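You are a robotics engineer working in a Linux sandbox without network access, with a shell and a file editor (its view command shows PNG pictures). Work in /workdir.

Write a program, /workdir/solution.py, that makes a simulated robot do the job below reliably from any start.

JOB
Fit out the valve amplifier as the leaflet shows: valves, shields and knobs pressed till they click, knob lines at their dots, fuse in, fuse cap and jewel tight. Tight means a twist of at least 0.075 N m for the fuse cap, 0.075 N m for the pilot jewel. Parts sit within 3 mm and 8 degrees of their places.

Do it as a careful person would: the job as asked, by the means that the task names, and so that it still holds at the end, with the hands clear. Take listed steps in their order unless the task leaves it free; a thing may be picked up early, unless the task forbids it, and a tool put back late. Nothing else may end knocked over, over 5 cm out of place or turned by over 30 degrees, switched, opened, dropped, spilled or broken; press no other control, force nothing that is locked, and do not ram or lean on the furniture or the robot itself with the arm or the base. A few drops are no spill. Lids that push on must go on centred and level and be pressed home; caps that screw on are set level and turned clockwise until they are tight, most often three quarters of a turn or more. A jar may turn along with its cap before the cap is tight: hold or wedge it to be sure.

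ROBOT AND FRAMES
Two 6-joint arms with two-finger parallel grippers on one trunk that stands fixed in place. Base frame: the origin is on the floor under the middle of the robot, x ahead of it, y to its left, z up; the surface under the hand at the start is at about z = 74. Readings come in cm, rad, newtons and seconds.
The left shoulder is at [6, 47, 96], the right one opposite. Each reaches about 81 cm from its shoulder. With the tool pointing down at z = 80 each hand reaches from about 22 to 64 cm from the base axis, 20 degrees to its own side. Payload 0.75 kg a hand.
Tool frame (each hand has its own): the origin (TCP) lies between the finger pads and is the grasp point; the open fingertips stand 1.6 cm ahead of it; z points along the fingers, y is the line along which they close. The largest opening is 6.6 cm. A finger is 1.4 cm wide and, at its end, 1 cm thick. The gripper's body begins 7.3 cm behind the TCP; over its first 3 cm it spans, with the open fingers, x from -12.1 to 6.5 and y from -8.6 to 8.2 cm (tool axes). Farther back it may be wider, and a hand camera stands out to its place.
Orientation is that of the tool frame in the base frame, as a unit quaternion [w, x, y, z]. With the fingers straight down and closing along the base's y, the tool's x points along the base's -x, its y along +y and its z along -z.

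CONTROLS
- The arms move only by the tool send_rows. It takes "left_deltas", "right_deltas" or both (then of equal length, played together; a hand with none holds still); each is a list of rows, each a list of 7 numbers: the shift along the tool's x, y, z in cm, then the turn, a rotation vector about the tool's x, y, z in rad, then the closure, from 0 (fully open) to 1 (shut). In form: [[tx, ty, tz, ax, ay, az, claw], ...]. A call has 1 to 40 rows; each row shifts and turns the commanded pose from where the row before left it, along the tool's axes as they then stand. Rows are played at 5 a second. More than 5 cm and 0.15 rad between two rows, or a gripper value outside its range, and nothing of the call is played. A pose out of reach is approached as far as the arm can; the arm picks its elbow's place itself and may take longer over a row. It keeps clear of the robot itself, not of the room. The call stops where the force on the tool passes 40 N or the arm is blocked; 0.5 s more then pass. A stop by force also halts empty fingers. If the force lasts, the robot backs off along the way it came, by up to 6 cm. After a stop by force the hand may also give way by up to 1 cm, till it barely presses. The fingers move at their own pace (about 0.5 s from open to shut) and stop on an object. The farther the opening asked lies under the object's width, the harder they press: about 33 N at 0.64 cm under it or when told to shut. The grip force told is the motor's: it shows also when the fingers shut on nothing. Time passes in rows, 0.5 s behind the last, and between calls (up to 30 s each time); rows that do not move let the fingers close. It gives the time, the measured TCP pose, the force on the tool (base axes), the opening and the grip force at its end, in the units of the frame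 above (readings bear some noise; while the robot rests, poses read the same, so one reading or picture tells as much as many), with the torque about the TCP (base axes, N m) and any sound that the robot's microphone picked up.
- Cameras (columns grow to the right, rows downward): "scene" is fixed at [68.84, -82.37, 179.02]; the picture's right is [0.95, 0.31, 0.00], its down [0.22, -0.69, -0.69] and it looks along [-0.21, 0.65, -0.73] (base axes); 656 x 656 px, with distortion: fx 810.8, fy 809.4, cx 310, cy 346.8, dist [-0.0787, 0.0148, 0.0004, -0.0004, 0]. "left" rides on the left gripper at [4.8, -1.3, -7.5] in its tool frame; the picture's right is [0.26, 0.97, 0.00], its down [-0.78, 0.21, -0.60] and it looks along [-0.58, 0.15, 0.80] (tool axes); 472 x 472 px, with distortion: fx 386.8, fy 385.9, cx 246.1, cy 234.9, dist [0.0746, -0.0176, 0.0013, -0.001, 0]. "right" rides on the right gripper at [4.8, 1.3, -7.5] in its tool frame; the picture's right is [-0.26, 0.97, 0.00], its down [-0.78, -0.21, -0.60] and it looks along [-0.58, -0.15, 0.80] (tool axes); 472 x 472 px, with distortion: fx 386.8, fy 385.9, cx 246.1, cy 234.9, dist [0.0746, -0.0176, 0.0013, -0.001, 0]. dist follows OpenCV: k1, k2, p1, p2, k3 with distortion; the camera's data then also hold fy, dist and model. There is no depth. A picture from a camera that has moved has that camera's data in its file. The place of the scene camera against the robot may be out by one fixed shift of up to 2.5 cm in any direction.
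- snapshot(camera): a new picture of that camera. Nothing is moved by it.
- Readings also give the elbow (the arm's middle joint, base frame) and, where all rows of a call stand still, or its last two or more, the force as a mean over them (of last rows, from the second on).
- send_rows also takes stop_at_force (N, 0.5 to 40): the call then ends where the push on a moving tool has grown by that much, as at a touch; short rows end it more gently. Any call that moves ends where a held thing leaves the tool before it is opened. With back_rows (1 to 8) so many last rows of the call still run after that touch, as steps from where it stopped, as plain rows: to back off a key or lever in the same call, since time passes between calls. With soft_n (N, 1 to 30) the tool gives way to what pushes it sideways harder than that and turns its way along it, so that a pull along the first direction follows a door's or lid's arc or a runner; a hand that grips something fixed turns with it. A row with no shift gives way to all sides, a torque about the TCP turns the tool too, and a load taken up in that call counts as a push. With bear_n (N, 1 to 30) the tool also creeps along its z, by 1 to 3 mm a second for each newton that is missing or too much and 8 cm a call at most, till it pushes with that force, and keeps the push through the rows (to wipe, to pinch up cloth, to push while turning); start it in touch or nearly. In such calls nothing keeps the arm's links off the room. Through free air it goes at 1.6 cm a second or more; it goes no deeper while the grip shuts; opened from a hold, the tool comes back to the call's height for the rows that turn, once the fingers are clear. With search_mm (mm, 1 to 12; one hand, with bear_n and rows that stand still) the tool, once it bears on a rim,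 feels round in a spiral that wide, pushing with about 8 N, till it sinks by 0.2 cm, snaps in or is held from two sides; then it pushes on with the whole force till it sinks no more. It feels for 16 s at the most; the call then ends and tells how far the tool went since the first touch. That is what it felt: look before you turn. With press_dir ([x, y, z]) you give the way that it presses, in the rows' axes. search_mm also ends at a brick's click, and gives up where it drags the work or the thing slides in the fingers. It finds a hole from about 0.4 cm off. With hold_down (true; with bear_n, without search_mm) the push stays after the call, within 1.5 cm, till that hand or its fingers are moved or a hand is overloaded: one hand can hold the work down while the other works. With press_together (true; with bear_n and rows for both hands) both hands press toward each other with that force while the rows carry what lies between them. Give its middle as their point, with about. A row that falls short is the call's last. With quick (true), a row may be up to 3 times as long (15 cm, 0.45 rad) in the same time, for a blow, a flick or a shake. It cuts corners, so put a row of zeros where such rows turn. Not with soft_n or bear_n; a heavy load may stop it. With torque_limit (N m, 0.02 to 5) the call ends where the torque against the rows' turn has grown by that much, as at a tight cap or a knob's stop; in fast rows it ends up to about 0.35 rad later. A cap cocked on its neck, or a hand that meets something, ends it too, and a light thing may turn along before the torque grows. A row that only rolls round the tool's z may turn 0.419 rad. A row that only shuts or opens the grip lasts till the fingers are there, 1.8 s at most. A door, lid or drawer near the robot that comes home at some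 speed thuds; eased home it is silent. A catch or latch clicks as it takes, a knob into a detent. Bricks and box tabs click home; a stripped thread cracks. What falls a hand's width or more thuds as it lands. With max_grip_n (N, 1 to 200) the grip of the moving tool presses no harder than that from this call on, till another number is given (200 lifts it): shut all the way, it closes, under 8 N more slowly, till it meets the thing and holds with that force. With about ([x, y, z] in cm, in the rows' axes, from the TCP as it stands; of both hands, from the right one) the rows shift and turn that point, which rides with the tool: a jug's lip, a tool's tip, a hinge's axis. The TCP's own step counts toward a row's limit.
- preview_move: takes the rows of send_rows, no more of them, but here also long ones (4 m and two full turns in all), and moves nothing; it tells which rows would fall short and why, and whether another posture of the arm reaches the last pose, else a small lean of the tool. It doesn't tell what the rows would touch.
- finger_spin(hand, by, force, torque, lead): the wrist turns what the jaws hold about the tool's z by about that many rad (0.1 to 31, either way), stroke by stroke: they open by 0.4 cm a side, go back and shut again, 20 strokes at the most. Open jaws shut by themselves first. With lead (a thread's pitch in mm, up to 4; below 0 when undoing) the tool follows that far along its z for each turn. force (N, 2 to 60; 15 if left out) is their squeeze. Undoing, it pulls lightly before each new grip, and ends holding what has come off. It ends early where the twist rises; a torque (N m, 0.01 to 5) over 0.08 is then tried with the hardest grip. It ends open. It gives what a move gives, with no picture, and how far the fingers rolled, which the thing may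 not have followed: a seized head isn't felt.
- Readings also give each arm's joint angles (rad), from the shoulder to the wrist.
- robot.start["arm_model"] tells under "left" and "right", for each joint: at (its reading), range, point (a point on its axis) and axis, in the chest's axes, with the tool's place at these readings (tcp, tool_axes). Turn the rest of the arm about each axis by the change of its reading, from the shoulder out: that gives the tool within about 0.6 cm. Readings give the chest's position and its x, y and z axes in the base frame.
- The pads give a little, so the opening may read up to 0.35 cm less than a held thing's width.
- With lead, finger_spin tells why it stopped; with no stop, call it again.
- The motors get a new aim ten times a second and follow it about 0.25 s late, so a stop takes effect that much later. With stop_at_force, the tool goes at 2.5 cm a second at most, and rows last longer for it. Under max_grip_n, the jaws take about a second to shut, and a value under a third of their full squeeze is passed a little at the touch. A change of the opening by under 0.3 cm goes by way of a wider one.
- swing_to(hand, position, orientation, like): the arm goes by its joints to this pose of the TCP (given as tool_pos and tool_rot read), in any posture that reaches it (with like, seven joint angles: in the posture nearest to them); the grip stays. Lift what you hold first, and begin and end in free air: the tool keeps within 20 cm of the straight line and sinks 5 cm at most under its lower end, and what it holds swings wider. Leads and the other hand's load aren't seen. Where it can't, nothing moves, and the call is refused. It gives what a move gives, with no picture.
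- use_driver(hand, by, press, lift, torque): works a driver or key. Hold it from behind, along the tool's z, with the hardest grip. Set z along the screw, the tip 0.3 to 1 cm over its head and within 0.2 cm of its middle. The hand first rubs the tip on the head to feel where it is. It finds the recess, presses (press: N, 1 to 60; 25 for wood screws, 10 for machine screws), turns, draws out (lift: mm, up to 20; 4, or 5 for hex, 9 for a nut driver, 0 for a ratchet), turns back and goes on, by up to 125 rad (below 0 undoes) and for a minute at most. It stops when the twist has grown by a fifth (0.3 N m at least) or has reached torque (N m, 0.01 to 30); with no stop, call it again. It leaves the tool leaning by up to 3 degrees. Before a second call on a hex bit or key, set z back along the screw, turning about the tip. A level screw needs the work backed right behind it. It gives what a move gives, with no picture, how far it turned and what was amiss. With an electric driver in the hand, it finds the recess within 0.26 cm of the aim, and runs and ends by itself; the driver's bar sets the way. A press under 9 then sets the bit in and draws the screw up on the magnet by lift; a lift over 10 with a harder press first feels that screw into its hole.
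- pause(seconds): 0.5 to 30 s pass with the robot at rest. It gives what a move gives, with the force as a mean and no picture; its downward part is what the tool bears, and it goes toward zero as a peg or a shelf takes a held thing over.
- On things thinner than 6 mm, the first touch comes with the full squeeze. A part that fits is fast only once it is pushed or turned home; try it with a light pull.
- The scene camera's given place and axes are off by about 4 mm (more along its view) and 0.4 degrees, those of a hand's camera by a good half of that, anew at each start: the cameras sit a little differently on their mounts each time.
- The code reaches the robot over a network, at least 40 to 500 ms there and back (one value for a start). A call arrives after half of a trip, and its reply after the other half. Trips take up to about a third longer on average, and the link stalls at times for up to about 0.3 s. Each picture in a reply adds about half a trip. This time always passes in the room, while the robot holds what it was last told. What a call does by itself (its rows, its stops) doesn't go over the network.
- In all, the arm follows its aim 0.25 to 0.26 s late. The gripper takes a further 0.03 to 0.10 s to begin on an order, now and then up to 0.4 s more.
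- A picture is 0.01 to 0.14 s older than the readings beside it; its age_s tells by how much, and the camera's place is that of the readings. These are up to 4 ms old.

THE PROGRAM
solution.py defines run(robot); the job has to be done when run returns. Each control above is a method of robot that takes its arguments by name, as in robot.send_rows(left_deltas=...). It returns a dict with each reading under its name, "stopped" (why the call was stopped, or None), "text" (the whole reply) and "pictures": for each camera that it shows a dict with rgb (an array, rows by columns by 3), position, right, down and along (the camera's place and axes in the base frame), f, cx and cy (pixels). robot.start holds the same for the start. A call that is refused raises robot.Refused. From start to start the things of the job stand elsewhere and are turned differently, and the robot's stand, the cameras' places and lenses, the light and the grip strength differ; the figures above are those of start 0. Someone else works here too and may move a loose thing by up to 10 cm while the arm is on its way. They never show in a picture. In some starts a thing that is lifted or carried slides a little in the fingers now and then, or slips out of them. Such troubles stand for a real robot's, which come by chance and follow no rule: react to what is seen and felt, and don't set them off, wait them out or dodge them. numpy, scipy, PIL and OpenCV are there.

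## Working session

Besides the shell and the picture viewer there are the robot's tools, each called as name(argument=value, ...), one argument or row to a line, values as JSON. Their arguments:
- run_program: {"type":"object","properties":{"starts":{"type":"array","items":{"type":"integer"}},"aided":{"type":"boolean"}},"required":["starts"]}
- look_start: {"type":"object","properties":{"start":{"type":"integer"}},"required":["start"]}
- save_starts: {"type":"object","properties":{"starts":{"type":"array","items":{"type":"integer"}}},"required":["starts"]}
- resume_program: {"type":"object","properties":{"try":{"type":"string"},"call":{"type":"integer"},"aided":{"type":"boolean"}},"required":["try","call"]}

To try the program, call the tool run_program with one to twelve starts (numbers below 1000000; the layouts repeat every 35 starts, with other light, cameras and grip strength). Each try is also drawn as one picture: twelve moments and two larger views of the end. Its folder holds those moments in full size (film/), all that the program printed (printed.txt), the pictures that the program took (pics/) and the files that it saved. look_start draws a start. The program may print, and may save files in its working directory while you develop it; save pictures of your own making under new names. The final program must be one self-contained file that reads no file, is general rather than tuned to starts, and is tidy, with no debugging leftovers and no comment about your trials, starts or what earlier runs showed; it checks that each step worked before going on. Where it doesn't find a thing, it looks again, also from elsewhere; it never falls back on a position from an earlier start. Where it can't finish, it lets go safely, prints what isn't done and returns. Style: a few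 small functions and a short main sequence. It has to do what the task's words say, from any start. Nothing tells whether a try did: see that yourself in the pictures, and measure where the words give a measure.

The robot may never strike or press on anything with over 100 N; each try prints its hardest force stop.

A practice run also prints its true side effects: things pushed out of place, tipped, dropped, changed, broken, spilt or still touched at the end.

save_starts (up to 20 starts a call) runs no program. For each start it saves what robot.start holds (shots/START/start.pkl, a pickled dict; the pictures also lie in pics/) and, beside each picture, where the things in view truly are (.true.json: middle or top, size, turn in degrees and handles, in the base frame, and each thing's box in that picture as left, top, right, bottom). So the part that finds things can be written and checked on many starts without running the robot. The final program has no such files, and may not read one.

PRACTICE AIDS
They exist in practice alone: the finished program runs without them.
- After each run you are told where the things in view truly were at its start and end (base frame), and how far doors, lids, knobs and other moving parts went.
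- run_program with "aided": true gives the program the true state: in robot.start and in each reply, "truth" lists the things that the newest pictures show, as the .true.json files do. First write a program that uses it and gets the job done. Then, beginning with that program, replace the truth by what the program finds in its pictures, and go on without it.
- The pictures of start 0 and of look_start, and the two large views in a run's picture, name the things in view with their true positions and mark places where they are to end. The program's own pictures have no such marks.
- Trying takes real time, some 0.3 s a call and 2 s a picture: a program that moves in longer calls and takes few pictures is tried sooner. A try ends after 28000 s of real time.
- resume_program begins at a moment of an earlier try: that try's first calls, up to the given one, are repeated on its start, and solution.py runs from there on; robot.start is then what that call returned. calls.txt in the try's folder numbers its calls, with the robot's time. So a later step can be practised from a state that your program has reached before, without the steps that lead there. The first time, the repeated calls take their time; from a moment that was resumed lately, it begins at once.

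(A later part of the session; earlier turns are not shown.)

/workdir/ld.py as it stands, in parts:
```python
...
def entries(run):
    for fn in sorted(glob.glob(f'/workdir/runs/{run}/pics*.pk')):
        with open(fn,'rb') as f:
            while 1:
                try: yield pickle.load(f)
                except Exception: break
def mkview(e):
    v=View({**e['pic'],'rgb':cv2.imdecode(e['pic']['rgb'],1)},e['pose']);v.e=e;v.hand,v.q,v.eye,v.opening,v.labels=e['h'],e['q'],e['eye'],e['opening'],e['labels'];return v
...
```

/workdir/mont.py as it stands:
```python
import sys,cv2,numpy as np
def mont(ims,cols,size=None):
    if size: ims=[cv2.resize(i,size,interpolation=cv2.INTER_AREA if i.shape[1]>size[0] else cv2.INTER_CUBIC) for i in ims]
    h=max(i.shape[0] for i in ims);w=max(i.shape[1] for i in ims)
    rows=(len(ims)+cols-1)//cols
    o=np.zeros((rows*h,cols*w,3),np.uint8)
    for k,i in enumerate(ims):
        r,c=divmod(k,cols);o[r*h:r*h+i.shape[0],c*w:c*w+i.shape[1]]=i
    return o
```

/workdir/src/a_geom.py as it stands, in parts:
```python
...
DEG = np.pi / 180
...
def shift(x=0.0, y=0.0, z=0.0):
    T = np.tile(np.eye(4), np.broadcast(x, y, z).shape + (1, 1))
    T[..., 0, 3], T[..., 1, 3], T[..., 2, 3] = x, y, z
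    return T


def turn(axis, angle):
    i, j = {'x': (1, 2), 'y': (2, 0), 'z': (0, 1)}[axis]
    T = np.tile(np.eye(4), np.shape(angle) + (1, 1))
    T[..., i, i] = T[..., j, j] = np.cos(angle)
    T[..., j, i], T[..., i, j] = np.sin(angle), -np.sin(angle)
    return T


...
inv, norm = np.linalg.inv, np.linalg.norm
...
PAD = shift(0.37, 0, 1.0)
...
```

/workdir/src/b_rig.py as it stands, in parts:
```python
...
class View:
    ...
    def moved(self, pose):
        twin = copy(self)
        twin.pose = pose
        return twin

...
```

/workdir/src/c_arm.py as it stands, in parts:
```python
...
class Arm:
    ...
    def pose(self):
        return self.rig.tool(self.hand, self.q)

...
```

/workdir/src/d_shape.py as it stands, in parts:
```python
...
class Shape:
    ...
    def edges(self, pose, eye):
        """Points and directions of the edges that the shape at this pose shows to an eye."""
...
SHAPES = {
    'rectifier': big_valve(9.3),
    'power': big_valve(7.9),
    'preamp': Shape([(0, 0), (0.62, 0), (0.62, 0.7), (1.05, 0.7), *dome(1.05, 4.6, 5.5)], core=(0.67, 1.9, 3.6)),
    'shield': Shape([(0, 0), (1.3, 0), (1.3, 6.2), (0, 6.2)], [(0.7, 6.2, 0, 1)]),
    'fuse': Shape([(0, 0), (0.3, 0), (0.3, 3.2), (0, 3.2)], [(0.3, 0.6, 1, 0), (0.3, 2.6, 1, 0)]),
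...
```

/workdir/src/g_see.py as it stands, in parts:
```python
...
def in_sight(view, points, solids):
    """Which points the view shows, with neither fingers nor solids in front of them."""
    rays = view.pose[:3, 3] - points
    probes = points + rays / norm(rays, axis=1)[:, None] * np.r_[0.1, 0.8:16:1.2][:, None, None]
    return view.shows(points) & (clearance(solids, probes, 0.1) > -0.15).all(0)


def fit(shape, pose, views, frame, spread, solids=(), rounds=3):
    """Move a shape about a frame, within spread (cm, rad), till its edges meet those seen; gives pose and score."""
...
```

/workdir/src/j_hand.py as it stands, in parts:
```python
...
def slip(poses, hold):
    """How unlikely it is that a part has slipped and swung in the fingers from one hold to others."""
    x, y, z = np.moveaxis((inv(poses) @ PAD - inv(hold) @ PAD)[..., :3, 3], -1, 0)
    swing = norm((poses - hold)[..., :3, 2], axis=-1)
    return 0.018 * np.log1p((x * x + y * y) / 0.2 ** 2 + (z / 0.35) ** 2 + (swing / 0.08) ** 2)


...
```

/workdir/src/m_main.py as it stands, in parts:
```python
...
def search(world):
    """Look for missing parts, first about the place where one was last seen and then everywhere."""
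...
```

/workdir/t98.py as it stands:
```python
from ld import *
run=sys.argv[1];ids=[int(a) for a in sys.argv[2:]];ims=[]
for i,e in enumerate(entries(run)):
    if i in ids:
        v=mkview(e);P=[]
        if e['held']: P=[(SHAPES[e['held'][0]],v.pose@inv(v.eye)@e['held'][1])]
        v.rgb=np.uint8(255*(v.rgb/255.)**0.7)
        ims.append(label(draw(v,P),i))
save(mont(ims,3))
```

View /workdir/v/z.png

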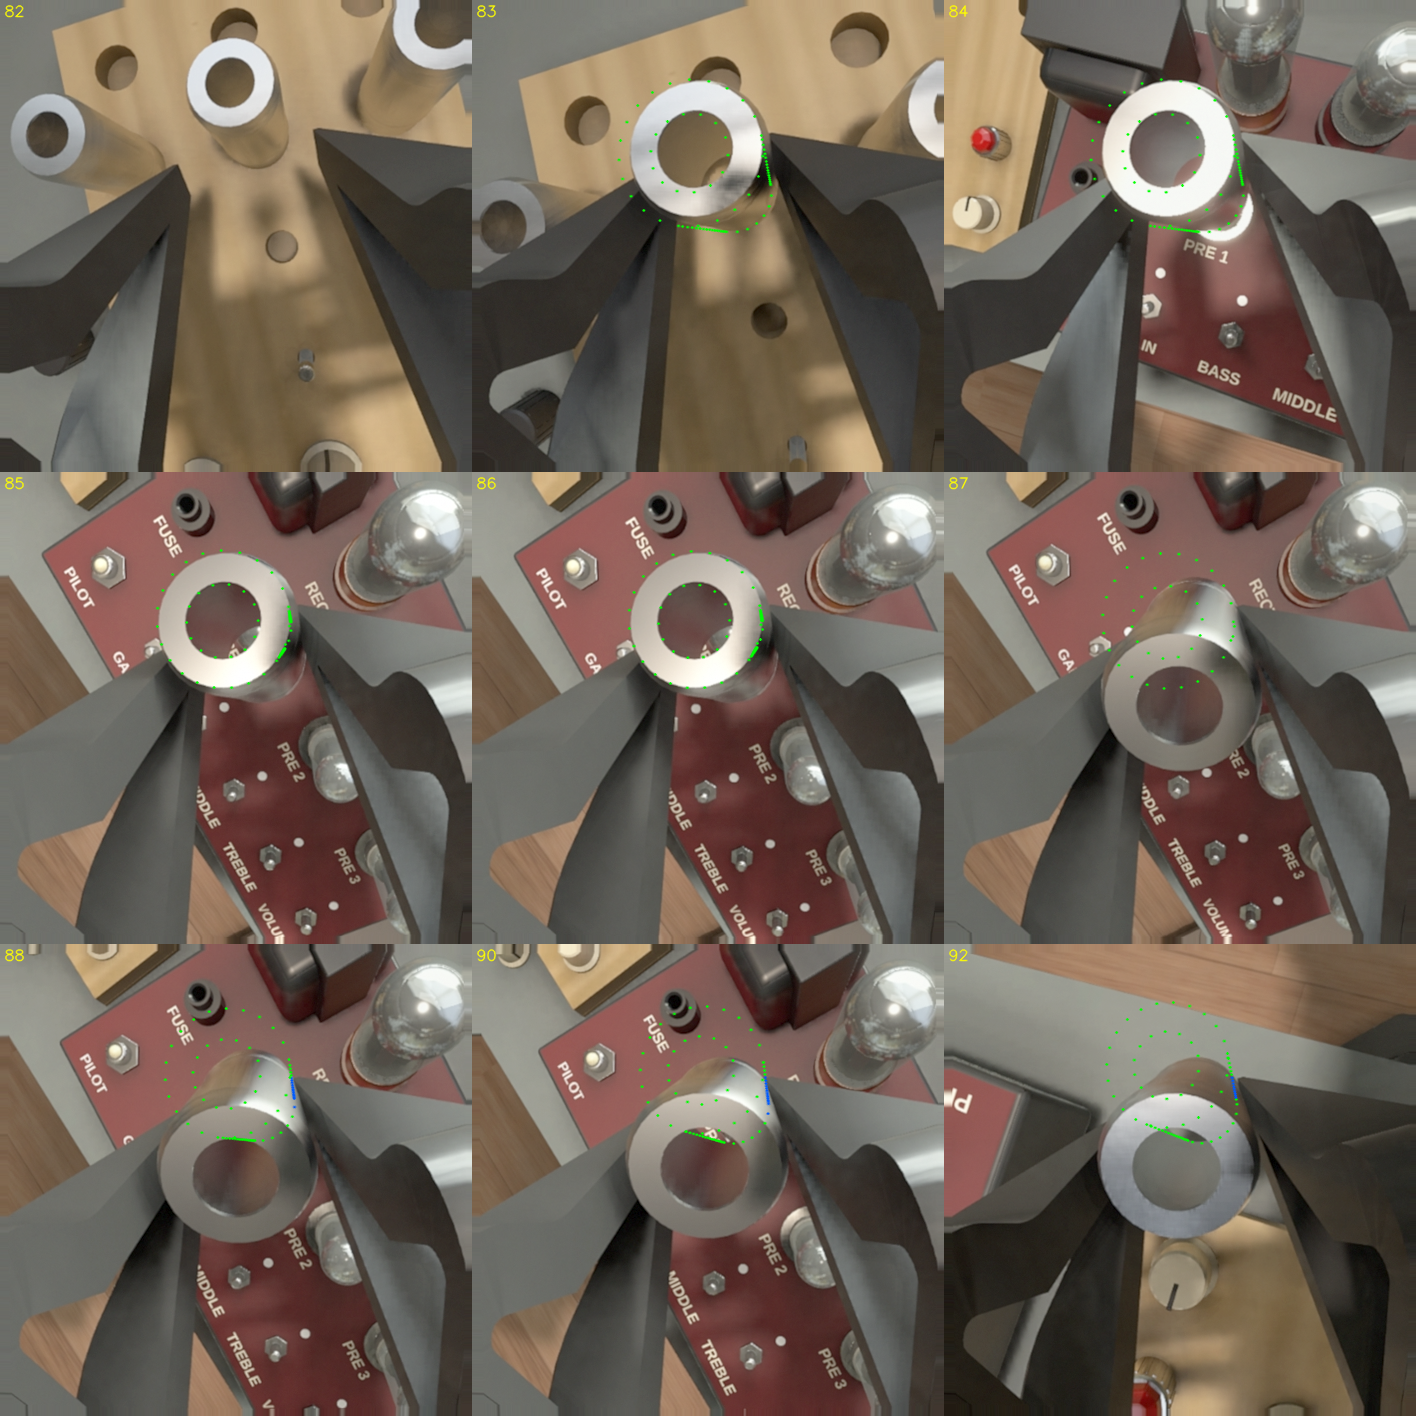

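```bash
cd /workdir && awk '/===== 1 /{f=1} /===== 2/{f=0} f' runs/051_start66/log.txt | sed -n 22,75p | cut -c1-170; cat src/g_see.py src/d_shape.py
```

```text
[262 112s] pic 77 right [39. -4. 91.] [0.7 0.8 1.4 1.1 1.1 1.1] 0 []
[262 113s] sight 0.31 lead 0.00 [-0.  2.  1.] None
[267 113s] grip 3.09 skew 0 [-0. -1.  1.] [-0. -1.  0.]
[269 113s] pic 78 right [37. -0. 90.] [0.7 0.8 1.3 1.1 1.1 1.1] 0 []
[273 113s] pic 79 right [ 67. -11.  99.] [0.5 1.  0.8 0.5 0.6 2.5] 4 [ 0.  -0.4  0.3  0.6  0.2  0.5]
[273 114s] hold 0.36/0.36 [ 1. -1.  0.] None L4
[276 114s] pic 80 right [ 67. -11.  94.] [0.5 1.  0.8 0.6 0.5 2.4] 2 [ 0.1  0.2 -0.2 -0.2  0.1  0. ]
[276 115s] hold 0.37/0.37 [ 0. -0.  0.] None L2
[284 115s]   f 0.0 [-0.4  0.9 10.9] F [-0. -0.  3.] 
[285 115s]   f 0.0 [-0.8  0.6 10.3] F [-15.  -7.   4.] 
[286 115s]   f 3.0 [-0.9  0.5  9.7] F [-1. -2.  7.] 
[287 115s]   f 6.0 [-1.5  0.2  7. ] F [7. 2. 8.] 
[288 115s]   f 6.0 [-1.5  0.1  6.6] F [ 1. -0. 12.] 
[289 115s]   f 9.0 [-2.8 -1.4  2.9] F [-3. -1. 12.] 
[290 115s]   f 9.0 [-2.7 -1.5  2.9] F [-8. -4. 15.] 
[291 115s]   f 12.0 [-2.5 -1.7  2.7] F [ 1.  2. 16.] 
[292 115s]   f 15.0 [-2.4 -3.3  1.7] F [11.  6. 18.] 
[293 115s]   f 18.0 [-4.2 -6.  -2.5] F [ 0.  2. 20.] 
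[294 115s] peck 0 -4,-6,-3 
[296 115s] STOP stopped in row 4 (right hand): the force on the tool passed its limit at 40 N (the readings are from after the stop); the commanded pose is now the measur
[297 115s] TROUBLE the arm was stopped on its way
[299 116s] down [-19.  -2.  -0.] lean 0
[303 117s] pic 81 right [29.  8. 92.] [ 1.1  0.9  0.9  0.4  0.8 -0.7] 0 []
[303 117s] hold 0.37/0.12 [ 4. -3. 21.] None L0
[303 118s] down [ 11. -19.  -2.] lean 0
[307 118s] pic 82 right [ 38. -11. 100.] [ 0.9  0.9  0.8 -0.3  1.9 -0.7] 0 []
[307 119s] hold 0.39/0.39 [-0. -0. -0.] None L0
[310 119s] pic 83 right [ 38. -11.  89.] [ 0.9  1.   0.9 -0.3  1.7 -0.6] 0 []
[310 121s] hold 0.38/0.38 [0. 0. 0.] None L0
[318 121s]   f 0.0 [0.5 0.3 1.7] F [0. 3. 7.] 
[319 121s]   f 3.0 [0.8 0.3 1.6] F [ 9. 13. 11.] 
[325 121s] pic 84 right [ 49. -19. 101.] [ 0.7  0.8  0.8 -0.2  1.5 -0.6] 17 [ 0.1 -0.1  0.2  0.6  0.1 -0.1]
[325 121s] chassis [ 0.   0.1 -0. ]
[325 125s] route 9.0 r60/6.2
[325 126s] route 9.0 r60/6.2
[327 127s] pic 85 right [ 37. -17.  96.] [ 0.8  0.5  1.4 -0.1  1.3 -0.6] 0 []
[329 127s] pic 86 right [40. -7. 96.] [0.7 0.6 1.4 0.2 1.2 1.8] 0 []
[329 127s] locate 0.40 0.2 None
[333 127s] pic 87 right [34. -0. 83.] [ 1.2  1.1  0.8 -0.8  1.9  2.2] 0 []
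[333 127s] sight 0.37 lead 0.00 [0. 1. 0.] None
[338 127s] grip 2.82 skew 0 [1. 1. 1.] [-0.  0.  0.]
[340 127s] pic 88 right [36. -4. 82.] [ 1.1  1.   1.  -0.8  1.8  2.2] 0 []
[344 127s] pic 89 right [ 63. -15.  93.] [ 0.4  1.1  0.6  0.9  0.8 -1.1] 0 []
[344 129s] hold 0.37/0.37 [ 0.  1. -1.] None L0
[347 129s] pic 90 right [ 63. -15.  88.] [ 0.4  1.1  0.7  1.   0.7 -1.2] 0 []
[347 130s] hold 0.43/0.43 [-0. -1. -0.] None L0
[353 130s]   f 0.0 [-0.1 -0.5 10.7] F [ 0. -1.  5.] 
[354 130s]   f 3.0 [ 0.3 -0.1  8.3] F [10.  4.  5.] 
[355 130s]   f 3.0 [ 0.  -0.1  7.5] F [5. 3. 6.] 
[356 130s]   f 6.0 [-0.3 -0.9  5.7] F [-7. -2. 10.] 
[357 130s]   f 6.0 [-0.4 -1.   5.7] F [10.  5. 10.] 
[358 130s] HEARD snap
[358 130s]   f 9.0 [-1.5 -2.6  2.2] F [ 9.  6. 13.] snap
[359 130s] peck 0 -2,-3,2 snap


# ---------------------------------------------------------------- finding shapes in pictures

def in_sight(view, points, solids):
    """Which points the view shows, with neither fingers nor solids in front of them."""
    rays = view.pose[:3, 3] - points
    probes = points + rays / norm(rays, axis=1)[:, None] * np.r_[0.1, 0.8:16:1.2][:, None, None]
    return view.shows(points) & (clearance(solids, probes, 0.1) > -0.15).all(0)


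def fit(shape, pose, views, frame, spread, solids=(), rounds=3):
    """Move a shape about a frame, within spread (cm, rad), till its edges meet those seen; gives pose and score."""
    spread, rng, moved = np.array(spread, float), np.random.default_rng(0), np.zeros(6)
    for k in range(rounds):
        now, width = frame @ step(moved) @ inv(frame) @ pose, spread * 0.45 ** k
        slopes, profiles, count, offsets = [], [], 0, np.arange(-60, 61) * 0.5 * (2 if k == 0 else 1)
        for view in views:
            points, ways = shape.edges(now, view.pose[:3, 3])
            seen, count = in_sight(view, points, solids), count + len(points)
            points, (uv, normal, way) = points[seen], view.across(points[seen], ways[seen])
            nudges = [place(frame @ step(moved + d) @ inv(step(moved)) @ inv(frame), points) for d in np.eye(6) * 1e-3]
            slopes.append(((view.pixels(np.array(nudges)) - uv) * normal).sum(-1).T * 1e3)
            u, v = np.moveaxis(uv[:, None] + offsets[:, None] * normal[:, None], -1, 0)
            profiles.append(map_coordinates(view.edges, [way[:, None] + 0 * u, v, u], np.float32, order=1) / 255)
        slopes, profiles = np.concatenate(slopes) / (offsets[1] - offsets[0]), np.concatenate(profiles)
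        if len(profiles) < 12:
            return pose, 0.0
        best, rows = np.zeros(6), np.arange(len(profiles))
        for scale in (1.0, 0.5, 0.25):
            blur = max(0.6, 0.12 * scale * np.median(norm(slopes * width, axis=1)))
            smooth = gaussian_filter1d(profiles, blur)
            tries = best + np.r_[np.zeros((1, 6)), rng.normal(size=(250, 6))] * width * scale
            scores = smooth[rows, np.clip(np.rint(tries @ slopes.T).astype(int) + 60, 0, 120)].mean(1)
            ranks = np.argsort(scores * np.exp(-0.01 * (((moved + tries) / (spread + 1e-9)) ** 2).sum(1)))
            best = tries[ranks[-1]] if scale > 0.25 else tries[ranks[-4:]].mean(0)
        moved += best
    score = profiles[rows, np.clip(np.rint(slopes @ best).astype(int) + 60, 0, 120)].sum() / (max(len(rows), 0.35 * count) + 10)
    return frame @ step(moved) @ inv(frame) @ pose, float(score)


def scan(shape, poses, shifts, views, solids=()):
    """How well the widened edges of the views suit a shape at each of some poses under each of some shifts."""
    scores = np.zeros((len(poses), len(shifts)))
    for view in views:
        for score, pose in zip(scores, poses):
            points, ways = shape.edges(pose, view.pose[:3, 3])
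            seen = np.flatnonzero(in_sight(view, points, solids))
            few = seen[::1 + len(seen) // 80]
            hits = view.sample(view.coarse, points[few] + shifts[:, None], view.across(points[few], ways[few])[2])
            score += hits.sum(1) / (len(few) + 10) / 128
    return scores / len(views)


def apart(shape, poses, others):
    """How far the end of a shape that moves most is shifted from one pose to another."""
    return norm(place(poses - others, [[0, 0, 0], [0, 0, shape.height]]), axis=-1).max(-1)


def best_few(shape, poses, scores, count):
    """The poses with the highest scores that differ clearly from each other."""
    for _ in range(count):
        best = poses[np.unravel_index(scores.argmax(), scores.shape)]
        scores = np.where(apart(shape, poses, best) < 0.5, -9, scores)
        yield best


def find_chassis(world):
    """Look about till the chassis shows, with its labels where they belong."""
    rig, views = world.rig, []
    rig.spread[24:, 24:] += np.diag([3, 3, 0.2]) ** 2
    for spot in [(58, -15), (56, -6), (58, -26), (64, -15), (48, -15)]:
        for view in filter(None, [look_at(world, np.array([*spot, PLATE]), 34, views, ['right'])]):
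            views.append(view)
            guess, rig.x[24:] = rig.x[24:].copy(), find_board(view, redness(view.rgb), plate_pattern(3), PLATE, 3, spot)[1]
            if rig.learn(view, True):
                return views
            rig.x[24:] = guess
    raise Trouble('the chassis was not found')


def calibrate(world, hand, count):
    """Look at the labels from ever other sides till so many pictures have shown them well."""
    views = []
    for x, distance in [(-5, 28), (3, 24), (-4, 20), (5, 20), (-6, 26), (0, 22), (-8, 24), (-6, 30), (-7, 26), (-3, 30)]:
        x, distance = (min(x, -5), max(distance, 24)) if hand == 'left' else (x, distance)
        views += filter(None, [look_at(world, (world.rig.chassis() @ shift(x, -3))[:3, 3], distance, views[-4:], [hand], True)])
        if sum(view.labels > 0 for view in views) == count:
            return [view for view in views if view.labels]
    raise Trouble(f'the {hand} camera does not make out the labels on the chassis')


# ---------------------------------------------------------------- round shapes and their edges in a picture

def dome(radius, start, top):
    return [(radius * np.cos(a), start + (top - start) * np.sin(a)) for a in np.arange(0, 90, 18) * DEG] + [(0, top)]


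class Shape:
    """A body of revolution: (radius, height) corners from foot to top, rings that mark it, a core seen through it."""

    def __init__(self, profile, rings=(), core=(0, 0, 0)):
        self.profile = corner = np.array(profile, float)
        self.radius, self.height = corner.max(0)
        along = np.diff(corner, axis=0)
        length = norm(along, axis=1)
        along /= length[:, None]
        normal, spacing = along[:, ::-1] * [1, -1], min(0.4, 0.12 + self.height / 20, self.radius / 2)
        self.sides = np.array([[*(corner[i] + along[i] * length[i] * (k + 0.5) / n), *normal[i]]
                               for i in range(len(along)) if normal[i, 0] > 0.2
                               for n in [max(1, round(length[i] / spacing))] for k in range(n)]
                              + [[core[0], h, 1, 0] for h in np.arange(*core[1:], spacing)])
        rims = [(*corner[i + 1], *normal[i], *normal[i + 1]) for i in range(len(along) - 1)]
        rims += [(*ring, *ring[2:]) for ring in rings]
        self.rims = np.array([[*rim, 2 * np.pi * (k + 0.5) / n, i >= len(along) - 1] for i, rim in enumerate(rims)
                              for n in [round(2 * np.pi * rim[0] / spacing) + 3] for k in range(n)])
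        self.levels = np.linspace(0, self.height, 80)
        self.girth = np.array([max(np.interp(h, b[:, 1], b[:, 0]) for b in (corner[i:i + 2] for i in range(len(along)))
                                   if b[0, 1] <= h <= b[1, 1]) for h in self.levels])
        self.thickness = 2 * self.radius_at(self.height / 2)

    def radius_at(self, height):
        return np.interp(height, self.levels, self.girth, -1, -1)

    def edges(self, pose, eye):
        """Points and directions of the edges that the shape at this pose shows to an eye."""
        ex, ey, up = place(inv(pose), [eye])[0]
        out = max(np.hypot(ex, ey), 1e-6)
        r, h, nr, nh = self.sides.T
        cos = (r - nh * (up - h) / nr) / out
        r, h, nr, nh, cos = (np.tile(v[abs(cos) < 0.95], 2) for v in (r, h, nr, nh, cos))
        sin = np.sqrt(1 - cos ** 2) * np.repeat([1, -1], len(cos) // 2)
        points, ways = np.c_[r * cos, r * sin, h], np.c_[-nh * cos, -nh * sin, nr]
        r, h, ar, ah, br, bh, angle, mark = self.rims.T
        cos, sin = np.cos(angle), np.sin(angle)
        below, above = (a * (out * cos - r) + b * (up - h) > 0 for a, b in ((ar, ah), (br, bh)))
        sharp, convex = (ar * br + ah * bh < 0.8) | (mark > 0), ar * bh - ah * br > 0
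        seen = (below & above & sharp) | ((below != above) & convex)
        points = np.r_[points, np.c_[r * cos, r * sin, h][seen]]
        ways = np.r_[ways, np.c_[-sin, cos, 0 * r][seen]]
        rays = [out, 0, up] - points
        probes = points + rays / norm(rays, axis=1)[:, None] * np.geomspace(0.15, 6, 10)[:, None, None]
        seen = (np.hypot(probes[..., 0], probes[..., 1]) > self.radius_at(probes[..., 2]) - 0.04).all(0)
        seen |= np.hypot(*points.T[:2]) < self.radius_at(points[:, 2]) - 0.2 - 9 * (ways[:, 2] < 1)
        frame = pose @ turn('z', np.arctan2(ey, ex))
        return place(frame, points[seen]), ways[seen] @ frame[:3, :3].T


def big_valve(top):
    return Shape([(0, 0), (0.9, 0), (0.97, 0.3), (0.97, 1.1), (1.6, 1.1), (1.6, 3.1), (1.48, 3.15),
                  *dome(1.48, top - 1.3, top)], core=(0.93, 4.2, top - 2.3))


SHAPES = {
    'rectifier': big_valve(9.3),
    'power': big_valve(7.9),
    'preamp': Shape([(0, 0), (0.62, 0), (0.62, 0.7), (1.05, 0.7), *dome(1.05, 4.6, 5.5)], core=(0.67, 1.9, 3.6)),
    'shield': Shape([(0, 0), (1.3, 0), (1.3, 6.2), (0, 6.2)], [(0.7, 6.2, 0, 1)]),
    'fuse': Shape([(0, 0), (0.3, 0), (0.3, 3.2), (0, 3.2)], [(0.3, 0.6, 1, 0), (0.3, 2.6, 1, 0)]),
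    'cap': Shape([(0, 0), (1.03, 0), (1.03, 2.05), (0.927, 2.22), (0, 2.22)], [(0.62, 0, 0, -1)]),
    'jewel': Shape([(0, 0), (1.04, 0), (1.04, 1.38), (0.76, 1.38), (0.76, 1.62), (0.39, 2.12), (0, 2.12)]),
    'knob': Shape([(0, 0), (1.3, 0), (1.3, 0.3), (1.0, 0.3), (1.0, 1.7), (0, 1.7)], [(0.3, 0, 0, -1)]),
}


RACK_TOP, RACK_HALF = 75.6, (8.5, 14.4)
LEAFLET_FACE, LEAFLET_HALF = turn('x', 61 * DEG) @ shift(21, 15.2), (21, 15.2)
```

```bash
cd /workdir && cat src/i_plan.py
```

```text
# ---------------------------------------------------------------- choosing grasps

GRIP_HEIGHTS = {'rectifier': (2.2, 4.2, 5.2, 6.3, 7.6), 'power': (2.2, 4.2, 5.2, 6.2), 'preamp': (3.0, 3.9),
                'shield': (3.4, 4.4, 5.3), 'fuse': (2.65,), 'cap': (1.25,), 'jewel': (0.9,), 'knob': (1.15,)}
SLANTS, ANGLES = np.arange(-180, 180, 7.5) * DEG, np.arange(0, 360, 15) * DEG
YAWS, SKEWS = turn('z', ANGLES), np.array([0, -20, 20, -40, 40]) * DEG
STROKE, BACK, LIFT = 60 * DEG, 4.5, 2.0
ROLL = 2.5  # a hand that turns a part keeps its last joint within this, well short of its stop
SQUAT = ('knob',)  # these fall onto their feet when let go leaning


def open_width(part, seated=False):
    return part.shape.thickness + (1.5 if part.kind in TURNED else 0.5 if seated and part.kind in BIG else 1.0)


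def all_holds(kind):
    """A part's pose in the tool frame, for each way to hold it across its axis."""
    height, slant = grid(GRIP_HEIGHTS[kind], SLANTS).T
    return PAD @ turn('y', slant - np.pi) @ shift(z=-height)


def approaches(world, part, pose, holds):
    """Tool poses for each hold at each yaw about the part's axis, and how unwelcome they are.

    A fallen part may be met a little too high, to spare the fingertips, or askew: the fingers swing it into line."""
    tools = pose @ YAWS @ inv(holds)[:, None]
    if pose[2, 2] > 0.5:
        return tools, np.zeros(tools.shape[:2])
    tips = hand_points(open_width(part))[0][:36]
    skews = SKEWS if pose is part.pose and part.lying and part.kind in BIG else [0.0]
    lowest = (tools[..., 2, :3] @ tips.T + tools[..., 2, 3:]).min(-1)
    rise = np.clip(support(world, pose[None, :3, 3]) + 0.2 - lowest, 0, 0.35 - 0.25 * pose[2, 2] + 0.2 * (part.kind == 'fuse'))
    pads = shift(*np.moveaxis((tools @ PAD)[..., :3, 3], -1, 0))
    return (np.hstack([shift(z=rise) @ pads @ turn('z', skew) @ inv(pads) @ tools for skew in skews]),
            np.hstack([3 * rise + 6 * abs(skew) for skew in skews]))


def likeness(tools, other):
    """How nearly tool poses put the fingers as another does, from 0 to 1."""
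    turned = 2 - abs(tools[..., :3, 1] @ other[:3, 1]) - tools[..., :3, 2] @ other[:3, 2]
    return np.exp(-8 * turned - (norm((tools - other)[..., :3, 3], axis=-1) / 8) ** 2)


def grasp_costs(world, arm, part, pose, holds, exact=True, seated=False):
    """The cost of each approach to a part at a pose; exact minds all obstacles rather than the table alone."""
    (tools, cost), opening = approaches(world, part, pose, holds), open_width(part, seated)
    tilt = np.arccos(np.clip(-tools[..., 2, 2], -1, 1))
    delicate = seated * (1.0 + (part.kind == 'shield'))
    cost += np.where(tilt < 85 * DEG, (1 + delicate) * tilt ** 2, np.inf)
    cost += sum(2.5 * likeness(tools, failure) for failure in world.failures)
    for height in (0.0, LIFT + seated * (5.0 if part.kind == 'shield' else 0.5)):
        cost[cost < np.inf] += strain(arm.joints(shift(z=height) @ tools[cost < np.inf])) / 2
    (points, need), able = hand_points(opening), cost < np.inf
    tools = tools[able]
    room = (tools[:, 2, :3] @ points.T + tools[:, 2, 3:] - TABLE - need).min(-1)
    room[room < 0] = -9

    def room_on(way, room):
        for height, back in way:
            poses, room = shift(z=height) @ tools[room > -0.3] @ shift(z=-back), room.copy()
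            room[room > -0.3] = np.minimum(room[room > -0.3], world.slack(poses, opening, part))
        return room

    if exact:
        room = room_on([(0, 0), (0, 2), (0, BACK), (LIFT, 0)], room)
        upward = room_on([(4.5, 0), (8, 0), (4, BACK)], room)
        room = np.maximum(upward, room_on([(LIFT, 2), (LIFT, 5), (0, 9)], np.where(upward < 0.3, room - 0.1, -9)))
    cost[able] += np.where(room > -0.3, 5 * np.maximum(0.6 - room, 0) ** 2 + 25 * np.maximum(-room, 0), np.inf)
    if seated and part.kind in SCREWED:
        q = arm.joints(tools)
        cost[able] += np.where(abs(q[:, 5]) < ROLL, 10 * np.maximum(0.55 - q[:, 4], 0), np.inf)
        cost = maximum_filter1d(cost, 5, mode='wrap')
    height = (inv(holds) @ PAD)[:, None, 2, 3]
    return cost + 0.08 * delicate ** 2 * height + 1.5 * (part.kind in BIG) * (height < 3)


def relay_poses(world, part):
    """Free places, some way apart, where a part could be stood or laid between two grasps."""
    spots, poses = bench(world, 1.0), []
    solids = world.furniture() + [other.solid for other in world.parts if other is not part]
    away = norm(spots - shoulder('right'), axis=1)
    spots, away = spots[away < 80], away[away < 80]
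    for tilt, yaw in [(0, 0)] + [(90, yaw) for yaw in np.arange(0, 360, 30) * DEG]:
        rest = resting(part.kind, tilt, yaw)
        axis = spots[:, None] + place(rest, np.linspace([0, 0, 0], [0, 0, part.shape.height], 4)) * [1, 1, 0]
        rim = (axis[:, :, None] + 2.0 * YAWS[::4, :3, 0]).reshape(len(spots), -1, 3)
        room = np.minimum(clearance(solids, axis + UP, 6.0).min(1) - part.shape.radius,
                          table_margin(world, axis).min(1) - 1)
        room[(support(world, rim) != spots[:, 2:]).any(1) | (hole_distance(world, axis).min(1) < 2.4)] = -9
        for _ in range(12 if tilt == 0 else 5):
            best = np.where(room > 1.0, room - 0.1 * np.maximum(away - 62, 0), -9).argmax()
            if room[best] > 1.0:
                poses.append(shift(*spots[best]) @ rest)
            room[norm(spots - spots[best], axis=1) < 5] = -9
    return poses


def cheapest_route(world, part, stops):
    """Cost and first leg (arm, hold, next stop) of the best chain of grasps from the first stop to the second."""
    holds, arms, known = all_holds(part.kind), list(world.arms.values()), set()
    takes = np.array([[grasp_costs(world, arm, part, pose, holds, False, i == 1).min(-1) for arm in arms]
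                      for i, pose in enumerate(stops)])
    may_lean = np.array([part.kind in SQUAT and i > 1 and pose[2, 2] > 0.5 for i, pose in enumerate(stops)])
    while True:
        puts = np.where(may_lean[:, None, None], np.minimum(takes, minimum_filter1d(takes, 9, mode='wrap') + 1), takes)
        legs = (takes[:, None] + puts).reshape(len(stops), len(stops), -1)
        total, after = dijkstra(legs.min(-1).T + 2.5, indices=1, return_predecessors=True)
        if total[0] == np.inf:
            return np.inf, None, None, None
        route = [0]
        while route[-1] != 1:
            route.append(after[route[-1]])
        ways = [divmod(legs[a, b].argmin(), len(holds)) for a, b in zip(route, route[1:])]
        unsure = {(stop, hand) for i, (hand, _) in enumerate(ways) for stop in route[i:i + 2]} - known
        if not unsure:
            LOG('route',round(total[0],1),'>'.join('%s%d/%.1f%s'%(arms[h].hand[0],round(-180+7.5*(w%48)),GRIP_HEIGHTS[part.kind][w//48],'L'*int(abs(stops[b][2,2])<.5)) for (h,w),b in zip(ways,route[1:])))  #DBG
            return total[0], arms[ways[0][0]], holds[ways[0][1]], None if route[1] == 1 else stops[route[1]]
        for stop, hand in unsure:
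            takes[stop, hand] = grasp_costs(world, arms[hand], part, stops[stop], holds, True, stop == 1).min(-1)
        known |= unsure


def plan(world, part, seat):
    """The cost of getting a part to a seat, and the arm, the hold and the goal (None: the seat) of its next move."""
    route = cheapest_route(world, part, [part.pose, world.seat(seat)])
    if route[0] > 7:
        route = cheapest_route(world, part, [part.pose, world.seat(seat)] + relay_poses(world, part))
    return route


def best_grasp(world, arm, part, pose, hold, seated=False, liking=0.0):
    """The tool's pose, in the frame of a part at a pose, that suits the hand best."""
    cost = grasp_costs(world, arm, part, pose, hold[None], True, seated)[0] + liking
    if cost.min() == np.inf:
        raise Trouble(f'the hand finds no room at the {part.kind}')
    return inv(pose) @ approaches(world, part, pose, hold[None])[0][0, cost.argmin()]


def off_line(angle):
    """The cost of putting a knob on so far turned from its dot."""
    return 2.0 * (abs(wrap(angle)) > 0.1) + 0.5 * abs(wrap(angle))


def knob_hold(world, arm, part, seat):
    """The hold, and the liking for each yaw of it, that bring a standing knob to its seat with the line at the dot."""
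    holds = all_holds(part.kind)
    liking = grasp_costs(world, arm, part, world.seat(seat), holds, True, True)[:, None]
    liking = (liking + off_line(ANGLES - ANGLES[:, None])).min(-1)
    best = (grasp_costs(world, arm, part, part.pose, holds) + liking).min(1).argmin()
    return holds[best], liking[best]


def pick_costs(world, part):
    return np.array([grasp_costs(world, arm, part, part.pose, all_holds(part.kind)) for arm in world.arms.values()])


def blocker(world, part):
    """The loose part that keeps the hands from a good grasp of another, if there is one."""
    bare, others = copy(world), [other for other in world.parts if other is not part and not other.seat]
    bare.parts = [other for other in world.parts if other not in others]
    costs = pick_costs(bare, part)
    if not pick_costs(world, part).min() > costs.min() + 4:
        return None
    _, hold, yaw = np.unravel_index(costs.argmin(), costs.shape)
    tool = approaches(world, part, part.pose, all_holds(part.kind))[0][hold, yaw]
    points = place(shift(z=np.arange(4) * 2) @ tool, hand_points(open_width(part))[0])
    return min(others, key=lambda other: clearance([other.solid], points).min())


def plan_aside(world, part, keep_clear):
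    """The arm, the hold and the place for moving a part well away from a point, if that can be done."""
    stops = [pose for pose in relay_poses(world, part) if norm(pose[:3, 3] - keep_clear) > 20]
    holds, options = all_holds(part.kind), []
    for arm, takes in zip(world.arms.values(), pick_costs(world, part).min(-1)):
        for stop in [pose for pose in stops if (pose[2, 2] < 0.5) == part.lying][:8]:
            costs = takes + grasp_costs(world, arm, part, stop, holds).min(-1)
            options.append((costs.min(), -len(options), arm, holds[costs.argmin()], stop))
    return min(options)[2:] if options and min(options)[0] < 12 else None
```

```bash
cd /workdir && export OMP_NUM_THREADS=1 && cat > t99.py <<'E'
from ld import *
run='051_start54';E=list(entries(run))
S=SHAPES['shield']
for ids in ([83,84],[84,85],[84,85,86]):
    vs=[mkview(E[i]) for i in ids];vs=[v.moved(v.eye) for v in vs];vs+=vs[-1:]
    before=E[83]['held'][1]
    print(ids)
    for sw in np.arange(-12,25,3):
        best=(0,)
        for dz in (0,-0.4,-0.8,-1.2):
          for dx in (-0.4,0,0.4):
            p=PAD@turn('y',sw*DEG)@inv(PAD)@before@shift(dx,0,dz)
            p2,s=fit(S,p,vs,PAD,[0.15,0.1,0.15,0,0.001,0])
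            if s>best[0]: best=(s,p2)
        n=[(in_sight(v,S.edges(best[1],v.pose[:3,3])[0],()).sum(),len(S.edges(best[1],v.pose[:3,3])[0])) for v in vs[:1]]
        print(sw,'%.2f'%best[0],(inv(before)@best[1]@shift(z=3.4))[:3,3].round(2),n,'slip %.3f'%slip(best[1],before))
E
python t99.py; grep -h " hold " runs/05[01]*/log.txt | awk '{gsub(/[\[\]]/," ");print}' | awk '{if ($5*$5+$6*$6>16 || $7*$7>25) print}' | cut -c1-100
```

```text
[83, 84]
-12 0.26 [-0.2  -0.27  3.07] [(np.int64(64), 77)] slip 0.043
-9 0.28 [-0.11 -0.21  3.08] [(np.int64(63), 77)] slip 0.034
-6 0.36 [-0.02 -0.14  3.03] [(np.int64(62), 77)] slip 0.026
-3 0.38 [ 0.08 -0.01  2.94] [(np.int64(62), 77)] slip 0.022
0 0.33 [0.16 0.15 2.78] [(np.int64(77), 77)] slip 0.030
3 0.32 [0.26 0.26 2.71] [(np.int64(75), 75)] slip 0.038
6 0.33 [0.36 0.36 2.81] [(np.int64(75), 75)] slip 0.043
9 0.36 [0.46 0.45 3.09] [(np.int64(73), 73)] slip 0.048
12 0.30 [0.5  0.3  3.18] [(np.int64(37), 37)] slip 0.050
15 0.26 [0.6  0.37 3.24] [(np.int64(37), 37)] slip 0.056
18 0.21 [0.16 0.19 3.46] [(np.int64(73), 73)] slip 0.052
21 0.24 [0.46 0.41 2.82] [(np.int64(65), 75)] slip 0.061
24 0.28 [0.65 0.61 2.48] [(np.int64(67), 75)] slip 0.068
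[84, 85]
-12 0.25 [-0.2  -0.3   3.14] [(np.int64(63), 77)] slip 0.043
-9 0.32 [-0.1  -0.18  3.01] [(np.int64(63), 77)] slip 0.035
-6 0.33 [-0.01 -0.1   2.97] [(np.int64(63), 77)] slip 0.027
-3 0.39 [0.09 0.02 2.89] [(np.int64(63), 77)] slip 0.024
0 0.34 [ 0.11 -0.09  3.23] [(np.int64(59), 75)] slip 0.010
3 0.30 [0.27 0.27 2.71] [(np.int64(75), 75)] slip 0.039
6 0.31 [0.37 0.37 2.82] [(np.int64(75), 75)] slip 0.043
9 0.32 [0.41 0.21 3.16] [(np.int64(37), 37)] slip 0.041
12 0.31 [0.5  0.3  3.17] [(np.int64(37), 37)] slip 0.050
15 0.30 [0.57 0.4  3.18] [(np.int64(37), 37)] slip 0.056
18 0.20 [0.46 0.27 2.72] [(np.int64(56), 73)] slip 0.057
21 0.22 [0.5  0.43 2.74] [(np.int64(63), 75)] slip 0.062
24 0.25 [0.58 0.51 2.78] [(np.int64(67), 75)] slip 0.066
[84, 85, 86]
-12 0.26 [-0.2  -0.3   3.14] [(np.int64(63), 77)] slip 0.043
-9 0.32 [-0.1  -0.16  2.98] [(np.int64(66), 77)] slip 0.035
-6 0.33 [-0.01 -0.1   2.97] [(np.int64(63), 77)] slip 0.027
-3 0.39 [0.09 0.02 2.89] [(np.int64(63), 77)] slip 0.024
0 0.36 [ 0.11 -0.09  3.22] [(np.int64(59), 75)] slip 0.010
3 0.30 [0.27 0.28 2.68] [(np.int64(75), 75)] slip 0.039
6 0.30 [0.37 0.37 2.81] [(np.int64(75), 75)] slip 0.044
9 0.32 [0.41 0.2  3.17] [(np.int64(37), 37)] slip 0.041
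12 0.31 [0.5  0.3  3.19] [(np.int64(37), 37)] slip 0.050
15 0.32 [0.57 0.39 3.19] [(np.int64(37), 37)] slip 0.056
18 0.19 [0.69 0.2  2.68] [(np.int64(34), 37)] slip 0.061
21 0.22 [0.48 0.41 2.79] [(np.int64(63), 75)] slip 0.062
24 0.25 [0.74 0.41 2.8 ] [(np.int64(69), 75)] slip 0.067
 571 73s  hold 0.42/0.27  -3.  6.  4.  e5,5,-4 t4/2 L0
 457 71s  hold 0.31/0.14  -3. -8. -8.  e2,1,-1 t8/10 L4
 127 24s  hold 0.38/0.28   -1.  -0. -11.  e-1,-1,1 t12/14 L0
 667 85s  hold 0.39/0.24  -1. -4. -1.  None L0
 569 110s  hold 0.38/0.28  -4.  2.  2.  e-0,1,-0 t2/0 L0
 672 125s  hold 0.46/0.38  -2.  4.  4.  None L0
 257 59s  hold 0.45/0.45   1. -4. -0.  e1,-0,2 t0/1 L0
 406 98s  hold 0.55/0.32   2.  9. 11.  None L5
 431 102s  hold 0.22/0.07   0.  4. -6.  None L7
 1283 156s  hold 0.43/0.34  -0. -0.  6.  None L3
 525 92s  hold 0.66/0.35   1.  4. 20.  None L0
 90 49s  hold 0.45/0.36  -0. -1. -7.  None L0
 356 86s  hold 0.51/0.32  -2. -4. -3.  None L0
 395 92s  hold 0.43/0.32  -5. -2. -0.  None L0
 191 44s  hold 0.25/0.15  2. 5. 0.  None L5
 303 117s  hold 0.37/0.12   4. -3. 21.  None L0
 94 43s  hold 0.34/0.27  -3. -3. -3.  None L2
```

```bash
cd /workdir && cat > t100.py <<'E'
import glob,re,collections,sys
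D=collections.defaultdict(list)
for f in sorted(glob.glob('runs/05*/log.txt')):
    kind=None;route=None;n=0
    for l in open(f):
        m=re.search(r'===== \d+ (\w+)',l)
        if m: kind=m[1];n=0
        m=re.search(r'route \S+ (\S+)',l)
        if m: route=m[1].split('>')[0]
        if ' peck ' in l: n+=1
        if 'CHECKPOINT' in l and n and kind: D[kind,route.split('/')[0]].append(n);n=0
for k in sorted(D,key=lambda k:(k[0],k[1][0],int(k[1][1:]))): 
    if k[0] in('shield','cap','power','rectifier','fuse'): print(k,D[k])
E
python t100.py; grep -l "hold 0.66/0.35" runs/05*/log.txt
```

```text
('cap', 'r22') [72, 22, 2, 6, 10]
('cap', 'r30') [2, 2, 1, 37, 1, 1, 57, 4, 3, 4, 1, 2, 4, 3, 3, 6]
('cap', 'r38') [3, 2]
('fuse', 'l15') [1]
('fuse', 'l22') [1, 1]
('fuse', 'l38') [3]
('fuse', 'r0') [1]
('fuse', 'r8') [2, 1]
('fuse', 'r15') [3, 1, 1]
('fuse', 'r22') [2, 1, 1, 4, 1, 1]
('fuse', 'r30') [1, 1, 1, 1, 1, 1, 2]
('power', 'l-45') [1]
('power', 'r-60') [1]
('power', 'r-52') [1, 1, 1, 1, 1]
('power', 'r-45') [1, 1]
('power', 'r-38') [1]
('power', 'r-22') [1]
('power', 'r30') [1, 1, 1, 1, 1, 1, 1, 1, 1]
('power', 'r38') [1, 1, 1, 1, 1, 1, 1]
('power', 'r45') [1, 4, 1, 1, 1, 1, 1, 1, 1, 1, 20, 1]
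('power', 'r52') [1, 1]
('power', 'r60') [1, 1, 2, 1]
('power', 'r68') [1]
('rectifier', 'l-52') [1]
('rectifier', 'l-45') [1, 1, 1]
('rectifier', 'l30') [2]
('rectifier', 'l45') [1, 1]
('rectifier', 'l52') [1, 1, 1]
('rectifier', 'r-52') [1, 1]
('rectifier', 'r15') [1, 1]
('rectifier', 'r22') [1]
('rectifier', 'r30') [1, 1]
('rectifier', 'r38') [2, 1, 1]
('rectifier', 'r45') [1]
('rectifier', 'r52') [1, 2]
('shield', 'r-38') [2, 1]
('shield', 'r8') [1]
('shield', 'r15') [1, 2, 1, 1, 1, 1, 1, 3, 1, 1, 5, 1]
('shield', 'r22') [2, 1, 2, 3, 1, 1, 1, 2, 1, 1, 2, 4, 3, 3, 1, 1, 1, 1, 1]
('shield', 'r30') [2, 4, 2, 2, 2, 1, 1, 9, 3, 3, 3, 1, 1, 1, 1]
('shield', 'r38') [1, 1, 2, 1, 2, 1, 2, 2, 2, 2, 2, 2, 1]
('shield', 'r45') [2, 3, 5, 1, 2]
('shield', 'r52') [4, 2]
runs/051_start57/log.txt
```

```bash
cd /workdir && grep -B8 -A12 "hold 0.66/0.35" runs/051_start57/log.txt | cut -c1-130; grep -c "peck 1[0-9]" runs/051*/log.txt; python lg.py 051_start60 odd | cut -c1-1400;  python lg.py 051_start39 odd | cut -c1-1400
```

```text
[512 91s] pic 96 left [62. 10. 98.] [0.6 0.9 0.9 0.4 0.7 2.6] 0 []
[512 91s] locate 0.34 0.1 None
[515 91s] pic 97 left [60.  9. 92.] [0.6 0.9 1.1 0.7 0.5 2.1] 0 []
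[515 91s] sight 0.28 lead 0.00 [-0.  0. -1.] None
[519 91s] grip 2.53 skew 0 [ 0. -1. -0.] [0. 0. 0.]
[521 91s] pic 98 left [62.  6. 91.] [0.6 1.1 0.8 0.6 0.6 2.3] 0 []
[521 91s] down [-13.  -7.  -2.] lean 0
[525 91s] pic 99 left [ 32.  11. 102.] [0.8 0.8 0.9 0.2 2.1 0.4] 0 []
[525 92s] hold 0.66/0.35 [ 1.  4. 20.] None L0
[525 92s] down [-13.  -7.  -2.] lean 0
[527 92s] pic 100 left [ 30.  13. 103.] [0.9 0.6 1.2 0.  1.8 0.1] 0 []
[527 94s] hold 0.55/0.47 [-2.  3. -3.] None L0
[530 94s] pic 101 left [30. 13. 92.] [0.9 0.8 1.3 0.  1.6 0.1] 0 []
[530 95s] hold 0.50/0.50 [ 0. -0.  0.] None L0
[535 96s]   f 0.0 [-0.4  0.1 -1.5] F [-3.  4.  3.] 
[536 96s]   f 0.0 [-0.5  0.4 -4.2] F [-4.  3.  4.] 
[537 96s]   f 0.0 [-0.4  0.6 -6.5] F [-3.  6.  4.] 
[540 96s] route 4.7 r30/3.4
[544 96s] pic 102 right [27.  8. 98.] [1.  0.8 1.  0.5 1.1 1.1] 0 []
[546 96s] pic 103 right [36. 10. 98.] [1.  0.8 1.  0.6 1.  2.3] 0 []
[546 96s] locate 0.26 1.9 None
runs/051_start39/log.txt:0
runs/051_start54/log.txt:0
runs/051_start56/log.txt:0
runs/051_start57/log.txt:0
runs/051_start58/log.txt:0
runs/051_start60/log.txt:8
runs/051_start61/log.txt:0
runs/051_start62/log.txt:0
runs/051_start65/log.txt:0
runs/051_start66/log.txt:0
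runs/051_start67/log.txt:0
runs/051_start69/log.txt:0
## 051_start60 1497 calls 172 s
2 power@191 | 8.7 l8/6.2>r45/6.2 | locate 0.46 0.1 | S.35 lead 0.00 [0 1 2] | down [-12 1 -2] lean 0 | H.43/0.43 [-1 1 -1] L0 | H.43/0.43 [0 -1 0] L0 | 6.1 r45/6.2 | locate 0.31 0.2 | S.40 lead 0.00 [2 0 -2] | H.35/0.35 [0 -2 2] L0 | H.36/0.36 [0 0 1] L0 | p0 0,-1,11  | p1 1,1,11  | p2 0,-1,11  | p3 1,-2,11  | p4 1,-1,11  | p5 -1,0,11  | p6 2,1,11  | p7 -1,0,11  | p8 0,1,11  | p9 1,1,11  | p10 -1,-1,11  | p11 2,0,11  | p12 0,0,11  | p13 -1,0,11  | p14 -1,0,11  | p15 -1,2,12  | p16 -1,-3,11  | p17 -2,-1,11  | H.36/0.36 [-1 0 0] L0 | H.34/0.34 [0 0 -1] L0 | p0 0,-1,11  | p1 -3,-4,2 snap
## 051_start39 1306 calls 156 s
6 shield@393 | 9.7 r52/5.3 | 6.7 l0/4.4>r22/3.4 | rack 3 0.92 0.22 -0.3 -0.15 0.0 | locate 0.35 0.3 | S.28 lead 0.00 [-1 1 1] | down [-6 -13 0] lean 0 | H.34/0.34 [-1 0 -1] L9 | H.32/0.32 [1 -1 -1] L0 | 4.2 r22/3.4 | rack 4 0.76 0.54 0.15 0.15 0.0 | locate 0.27 0.3 | S.35 lead 0.00 [0 -2 1] | H.38/0.38 [-1 0 1] L0 | H.38/0.38 [0 0 0] L0 | p0 1,0,10  | p1 1,0,9  | p2 1,1,9  | p3 1,0,2 snap
10 cap@733 | 3.8 r30/1.2 | locate 0.68 0.2 | S.62 lead 0.00 [0 -1 1] | H.61/0.61 [0 1 -1] L0 | H.61/0.61 [0 0 0] L0 | p0 -1,0,9  | p1 2,1,9  | p2 1,0,9  | p3 1,0,5  | pull 0.02 | take right 22 y90 4 [0 -1 0] | twists 59:3/1/0 59:0/1/0 60:-1/1/0 59:1/1/0 59:1/1/0 59:0/1/-1 59:2/0/0 59:3/1/0 60:3/1/0 59:3/1/0 59:3/1/-2 59:3/1/-1 59:13/1/2 59:0/0/0 59:9/0/0 59:3/1/0 59:18/1/0 28:23/1/0 29:23/1/0 28:28/1/-1 28:30/0/-1 28:26/1/-1
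```

```bash
cd /workdir && export OMP_NUM_THREADS=1 && awk '/===== 2 /{f=1} /===== 3/{f=0} f' runs/051_start60/log.txt | grep " pic " | cut -c1-80 | tail -6;  awk '/===== 2 /{f=1} /===== 3/{f=0} f' runs/051_start60/log.txt | tail -22 | cut -c1-100; python t98.py 051_start57 97 98 99 100 101 102
```

```text
[234 63s] pic 54 right [30.  6. 86.] [ 1.2  0.8  1.2 -0.6  0.4  0.8] 0 []
[242 63s] pic 55 right [32.  9. 85.] [ 1.1  1.   1.  -0.5  0.5  0.7] 0 []
[246 63s] pic 56 right [ 64. -22.  96.] [ 0.4  1.   0.5  0.4  0.9 -0.6] 0 []
[249 64s] pic 57 right [ 64. -21.  91.] [ 0.4  1.   0.7  0.5  0.7 -0.7] 0 []
[478 67s] pic 58 right [ 64. -21.  95.] [ 0.4  1.   0.6  0.5  0.8 -0.7] 0 []
[481 68s] pic 59 right [ 63. -21.  90.] [ 0.4  1.   0.7  0.5  0.6 -0.7] 0 []
[472 67s]   f 6.0 [ 2.8  0.1 11.5] F [14.  6. 11.] 
[473 67s]   f 9.0 [ 2.2 -1.7 10.9] F [16.  5. 14.] 
[474 67s] peck 17 -2,-1,11 
[478 67s] pic 58 right [ 64. -21.  95.] [ 0.4  1.   0.6  0.5  0.8 -0.7] 0 []
[478 68s] hold 0.36/0.36 [-1.  0. -0.] None L0
[481 68s] pic 59 right [ 63. -21.  90.] [ 0.4  1.   0.7  0.5  0.6 -0.7] 0 []
[481 69s] hold 0.34/0.34 [ 0.  0. -1.] None L0
[487 70s]   f 0.0 [ 0.7  1.2 11.9] F [13.  4.  5.] 
[488 70s]   f 3.0 [ 1.6  1.7 11.6] F [16.  5.  9.] 
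[489 70s]   f 6.0 [ 1.5  1.3 11.4] F [11.  4. 10.] 
[490 70s]   f 9.0 [ 0.3 -0.6 11. ] F [ 2.  1. 12.] 
[491 70s] peck 0 0,-1,11 
[498 70s]   f 0.0 [ 0.2  0.2 12.2] F [-3. -2.  5.] 
[499 70s]   f 3.0 [ 0.6  0.3 11.8] F [-6. -2.  6.] 
[500 70s]   f 6.0 [ 0.3 -0.5 11.5] F [18.  6.  9.] 
[501 70s]   f 9.0 [-2.1 -4.7  6.4] F [5. 3. 8.] 
[502 70s]   f 9.0 [-2.1 -4.6  4.6] F [-15.  -4.  13.] 
[503 70s]   f 9.0 [-2.  -4.3  4.4] F [ 0. -0. 15.] 
[504 70s] HEARD snap
[504 70s]   f 12.0 [-2.3 -4.9  1.6] F [ 3.  2. 15.] snap
[505 70s] peck 1 -3,-4,2 snap
[507 70s] CHECKPOINT s2
```

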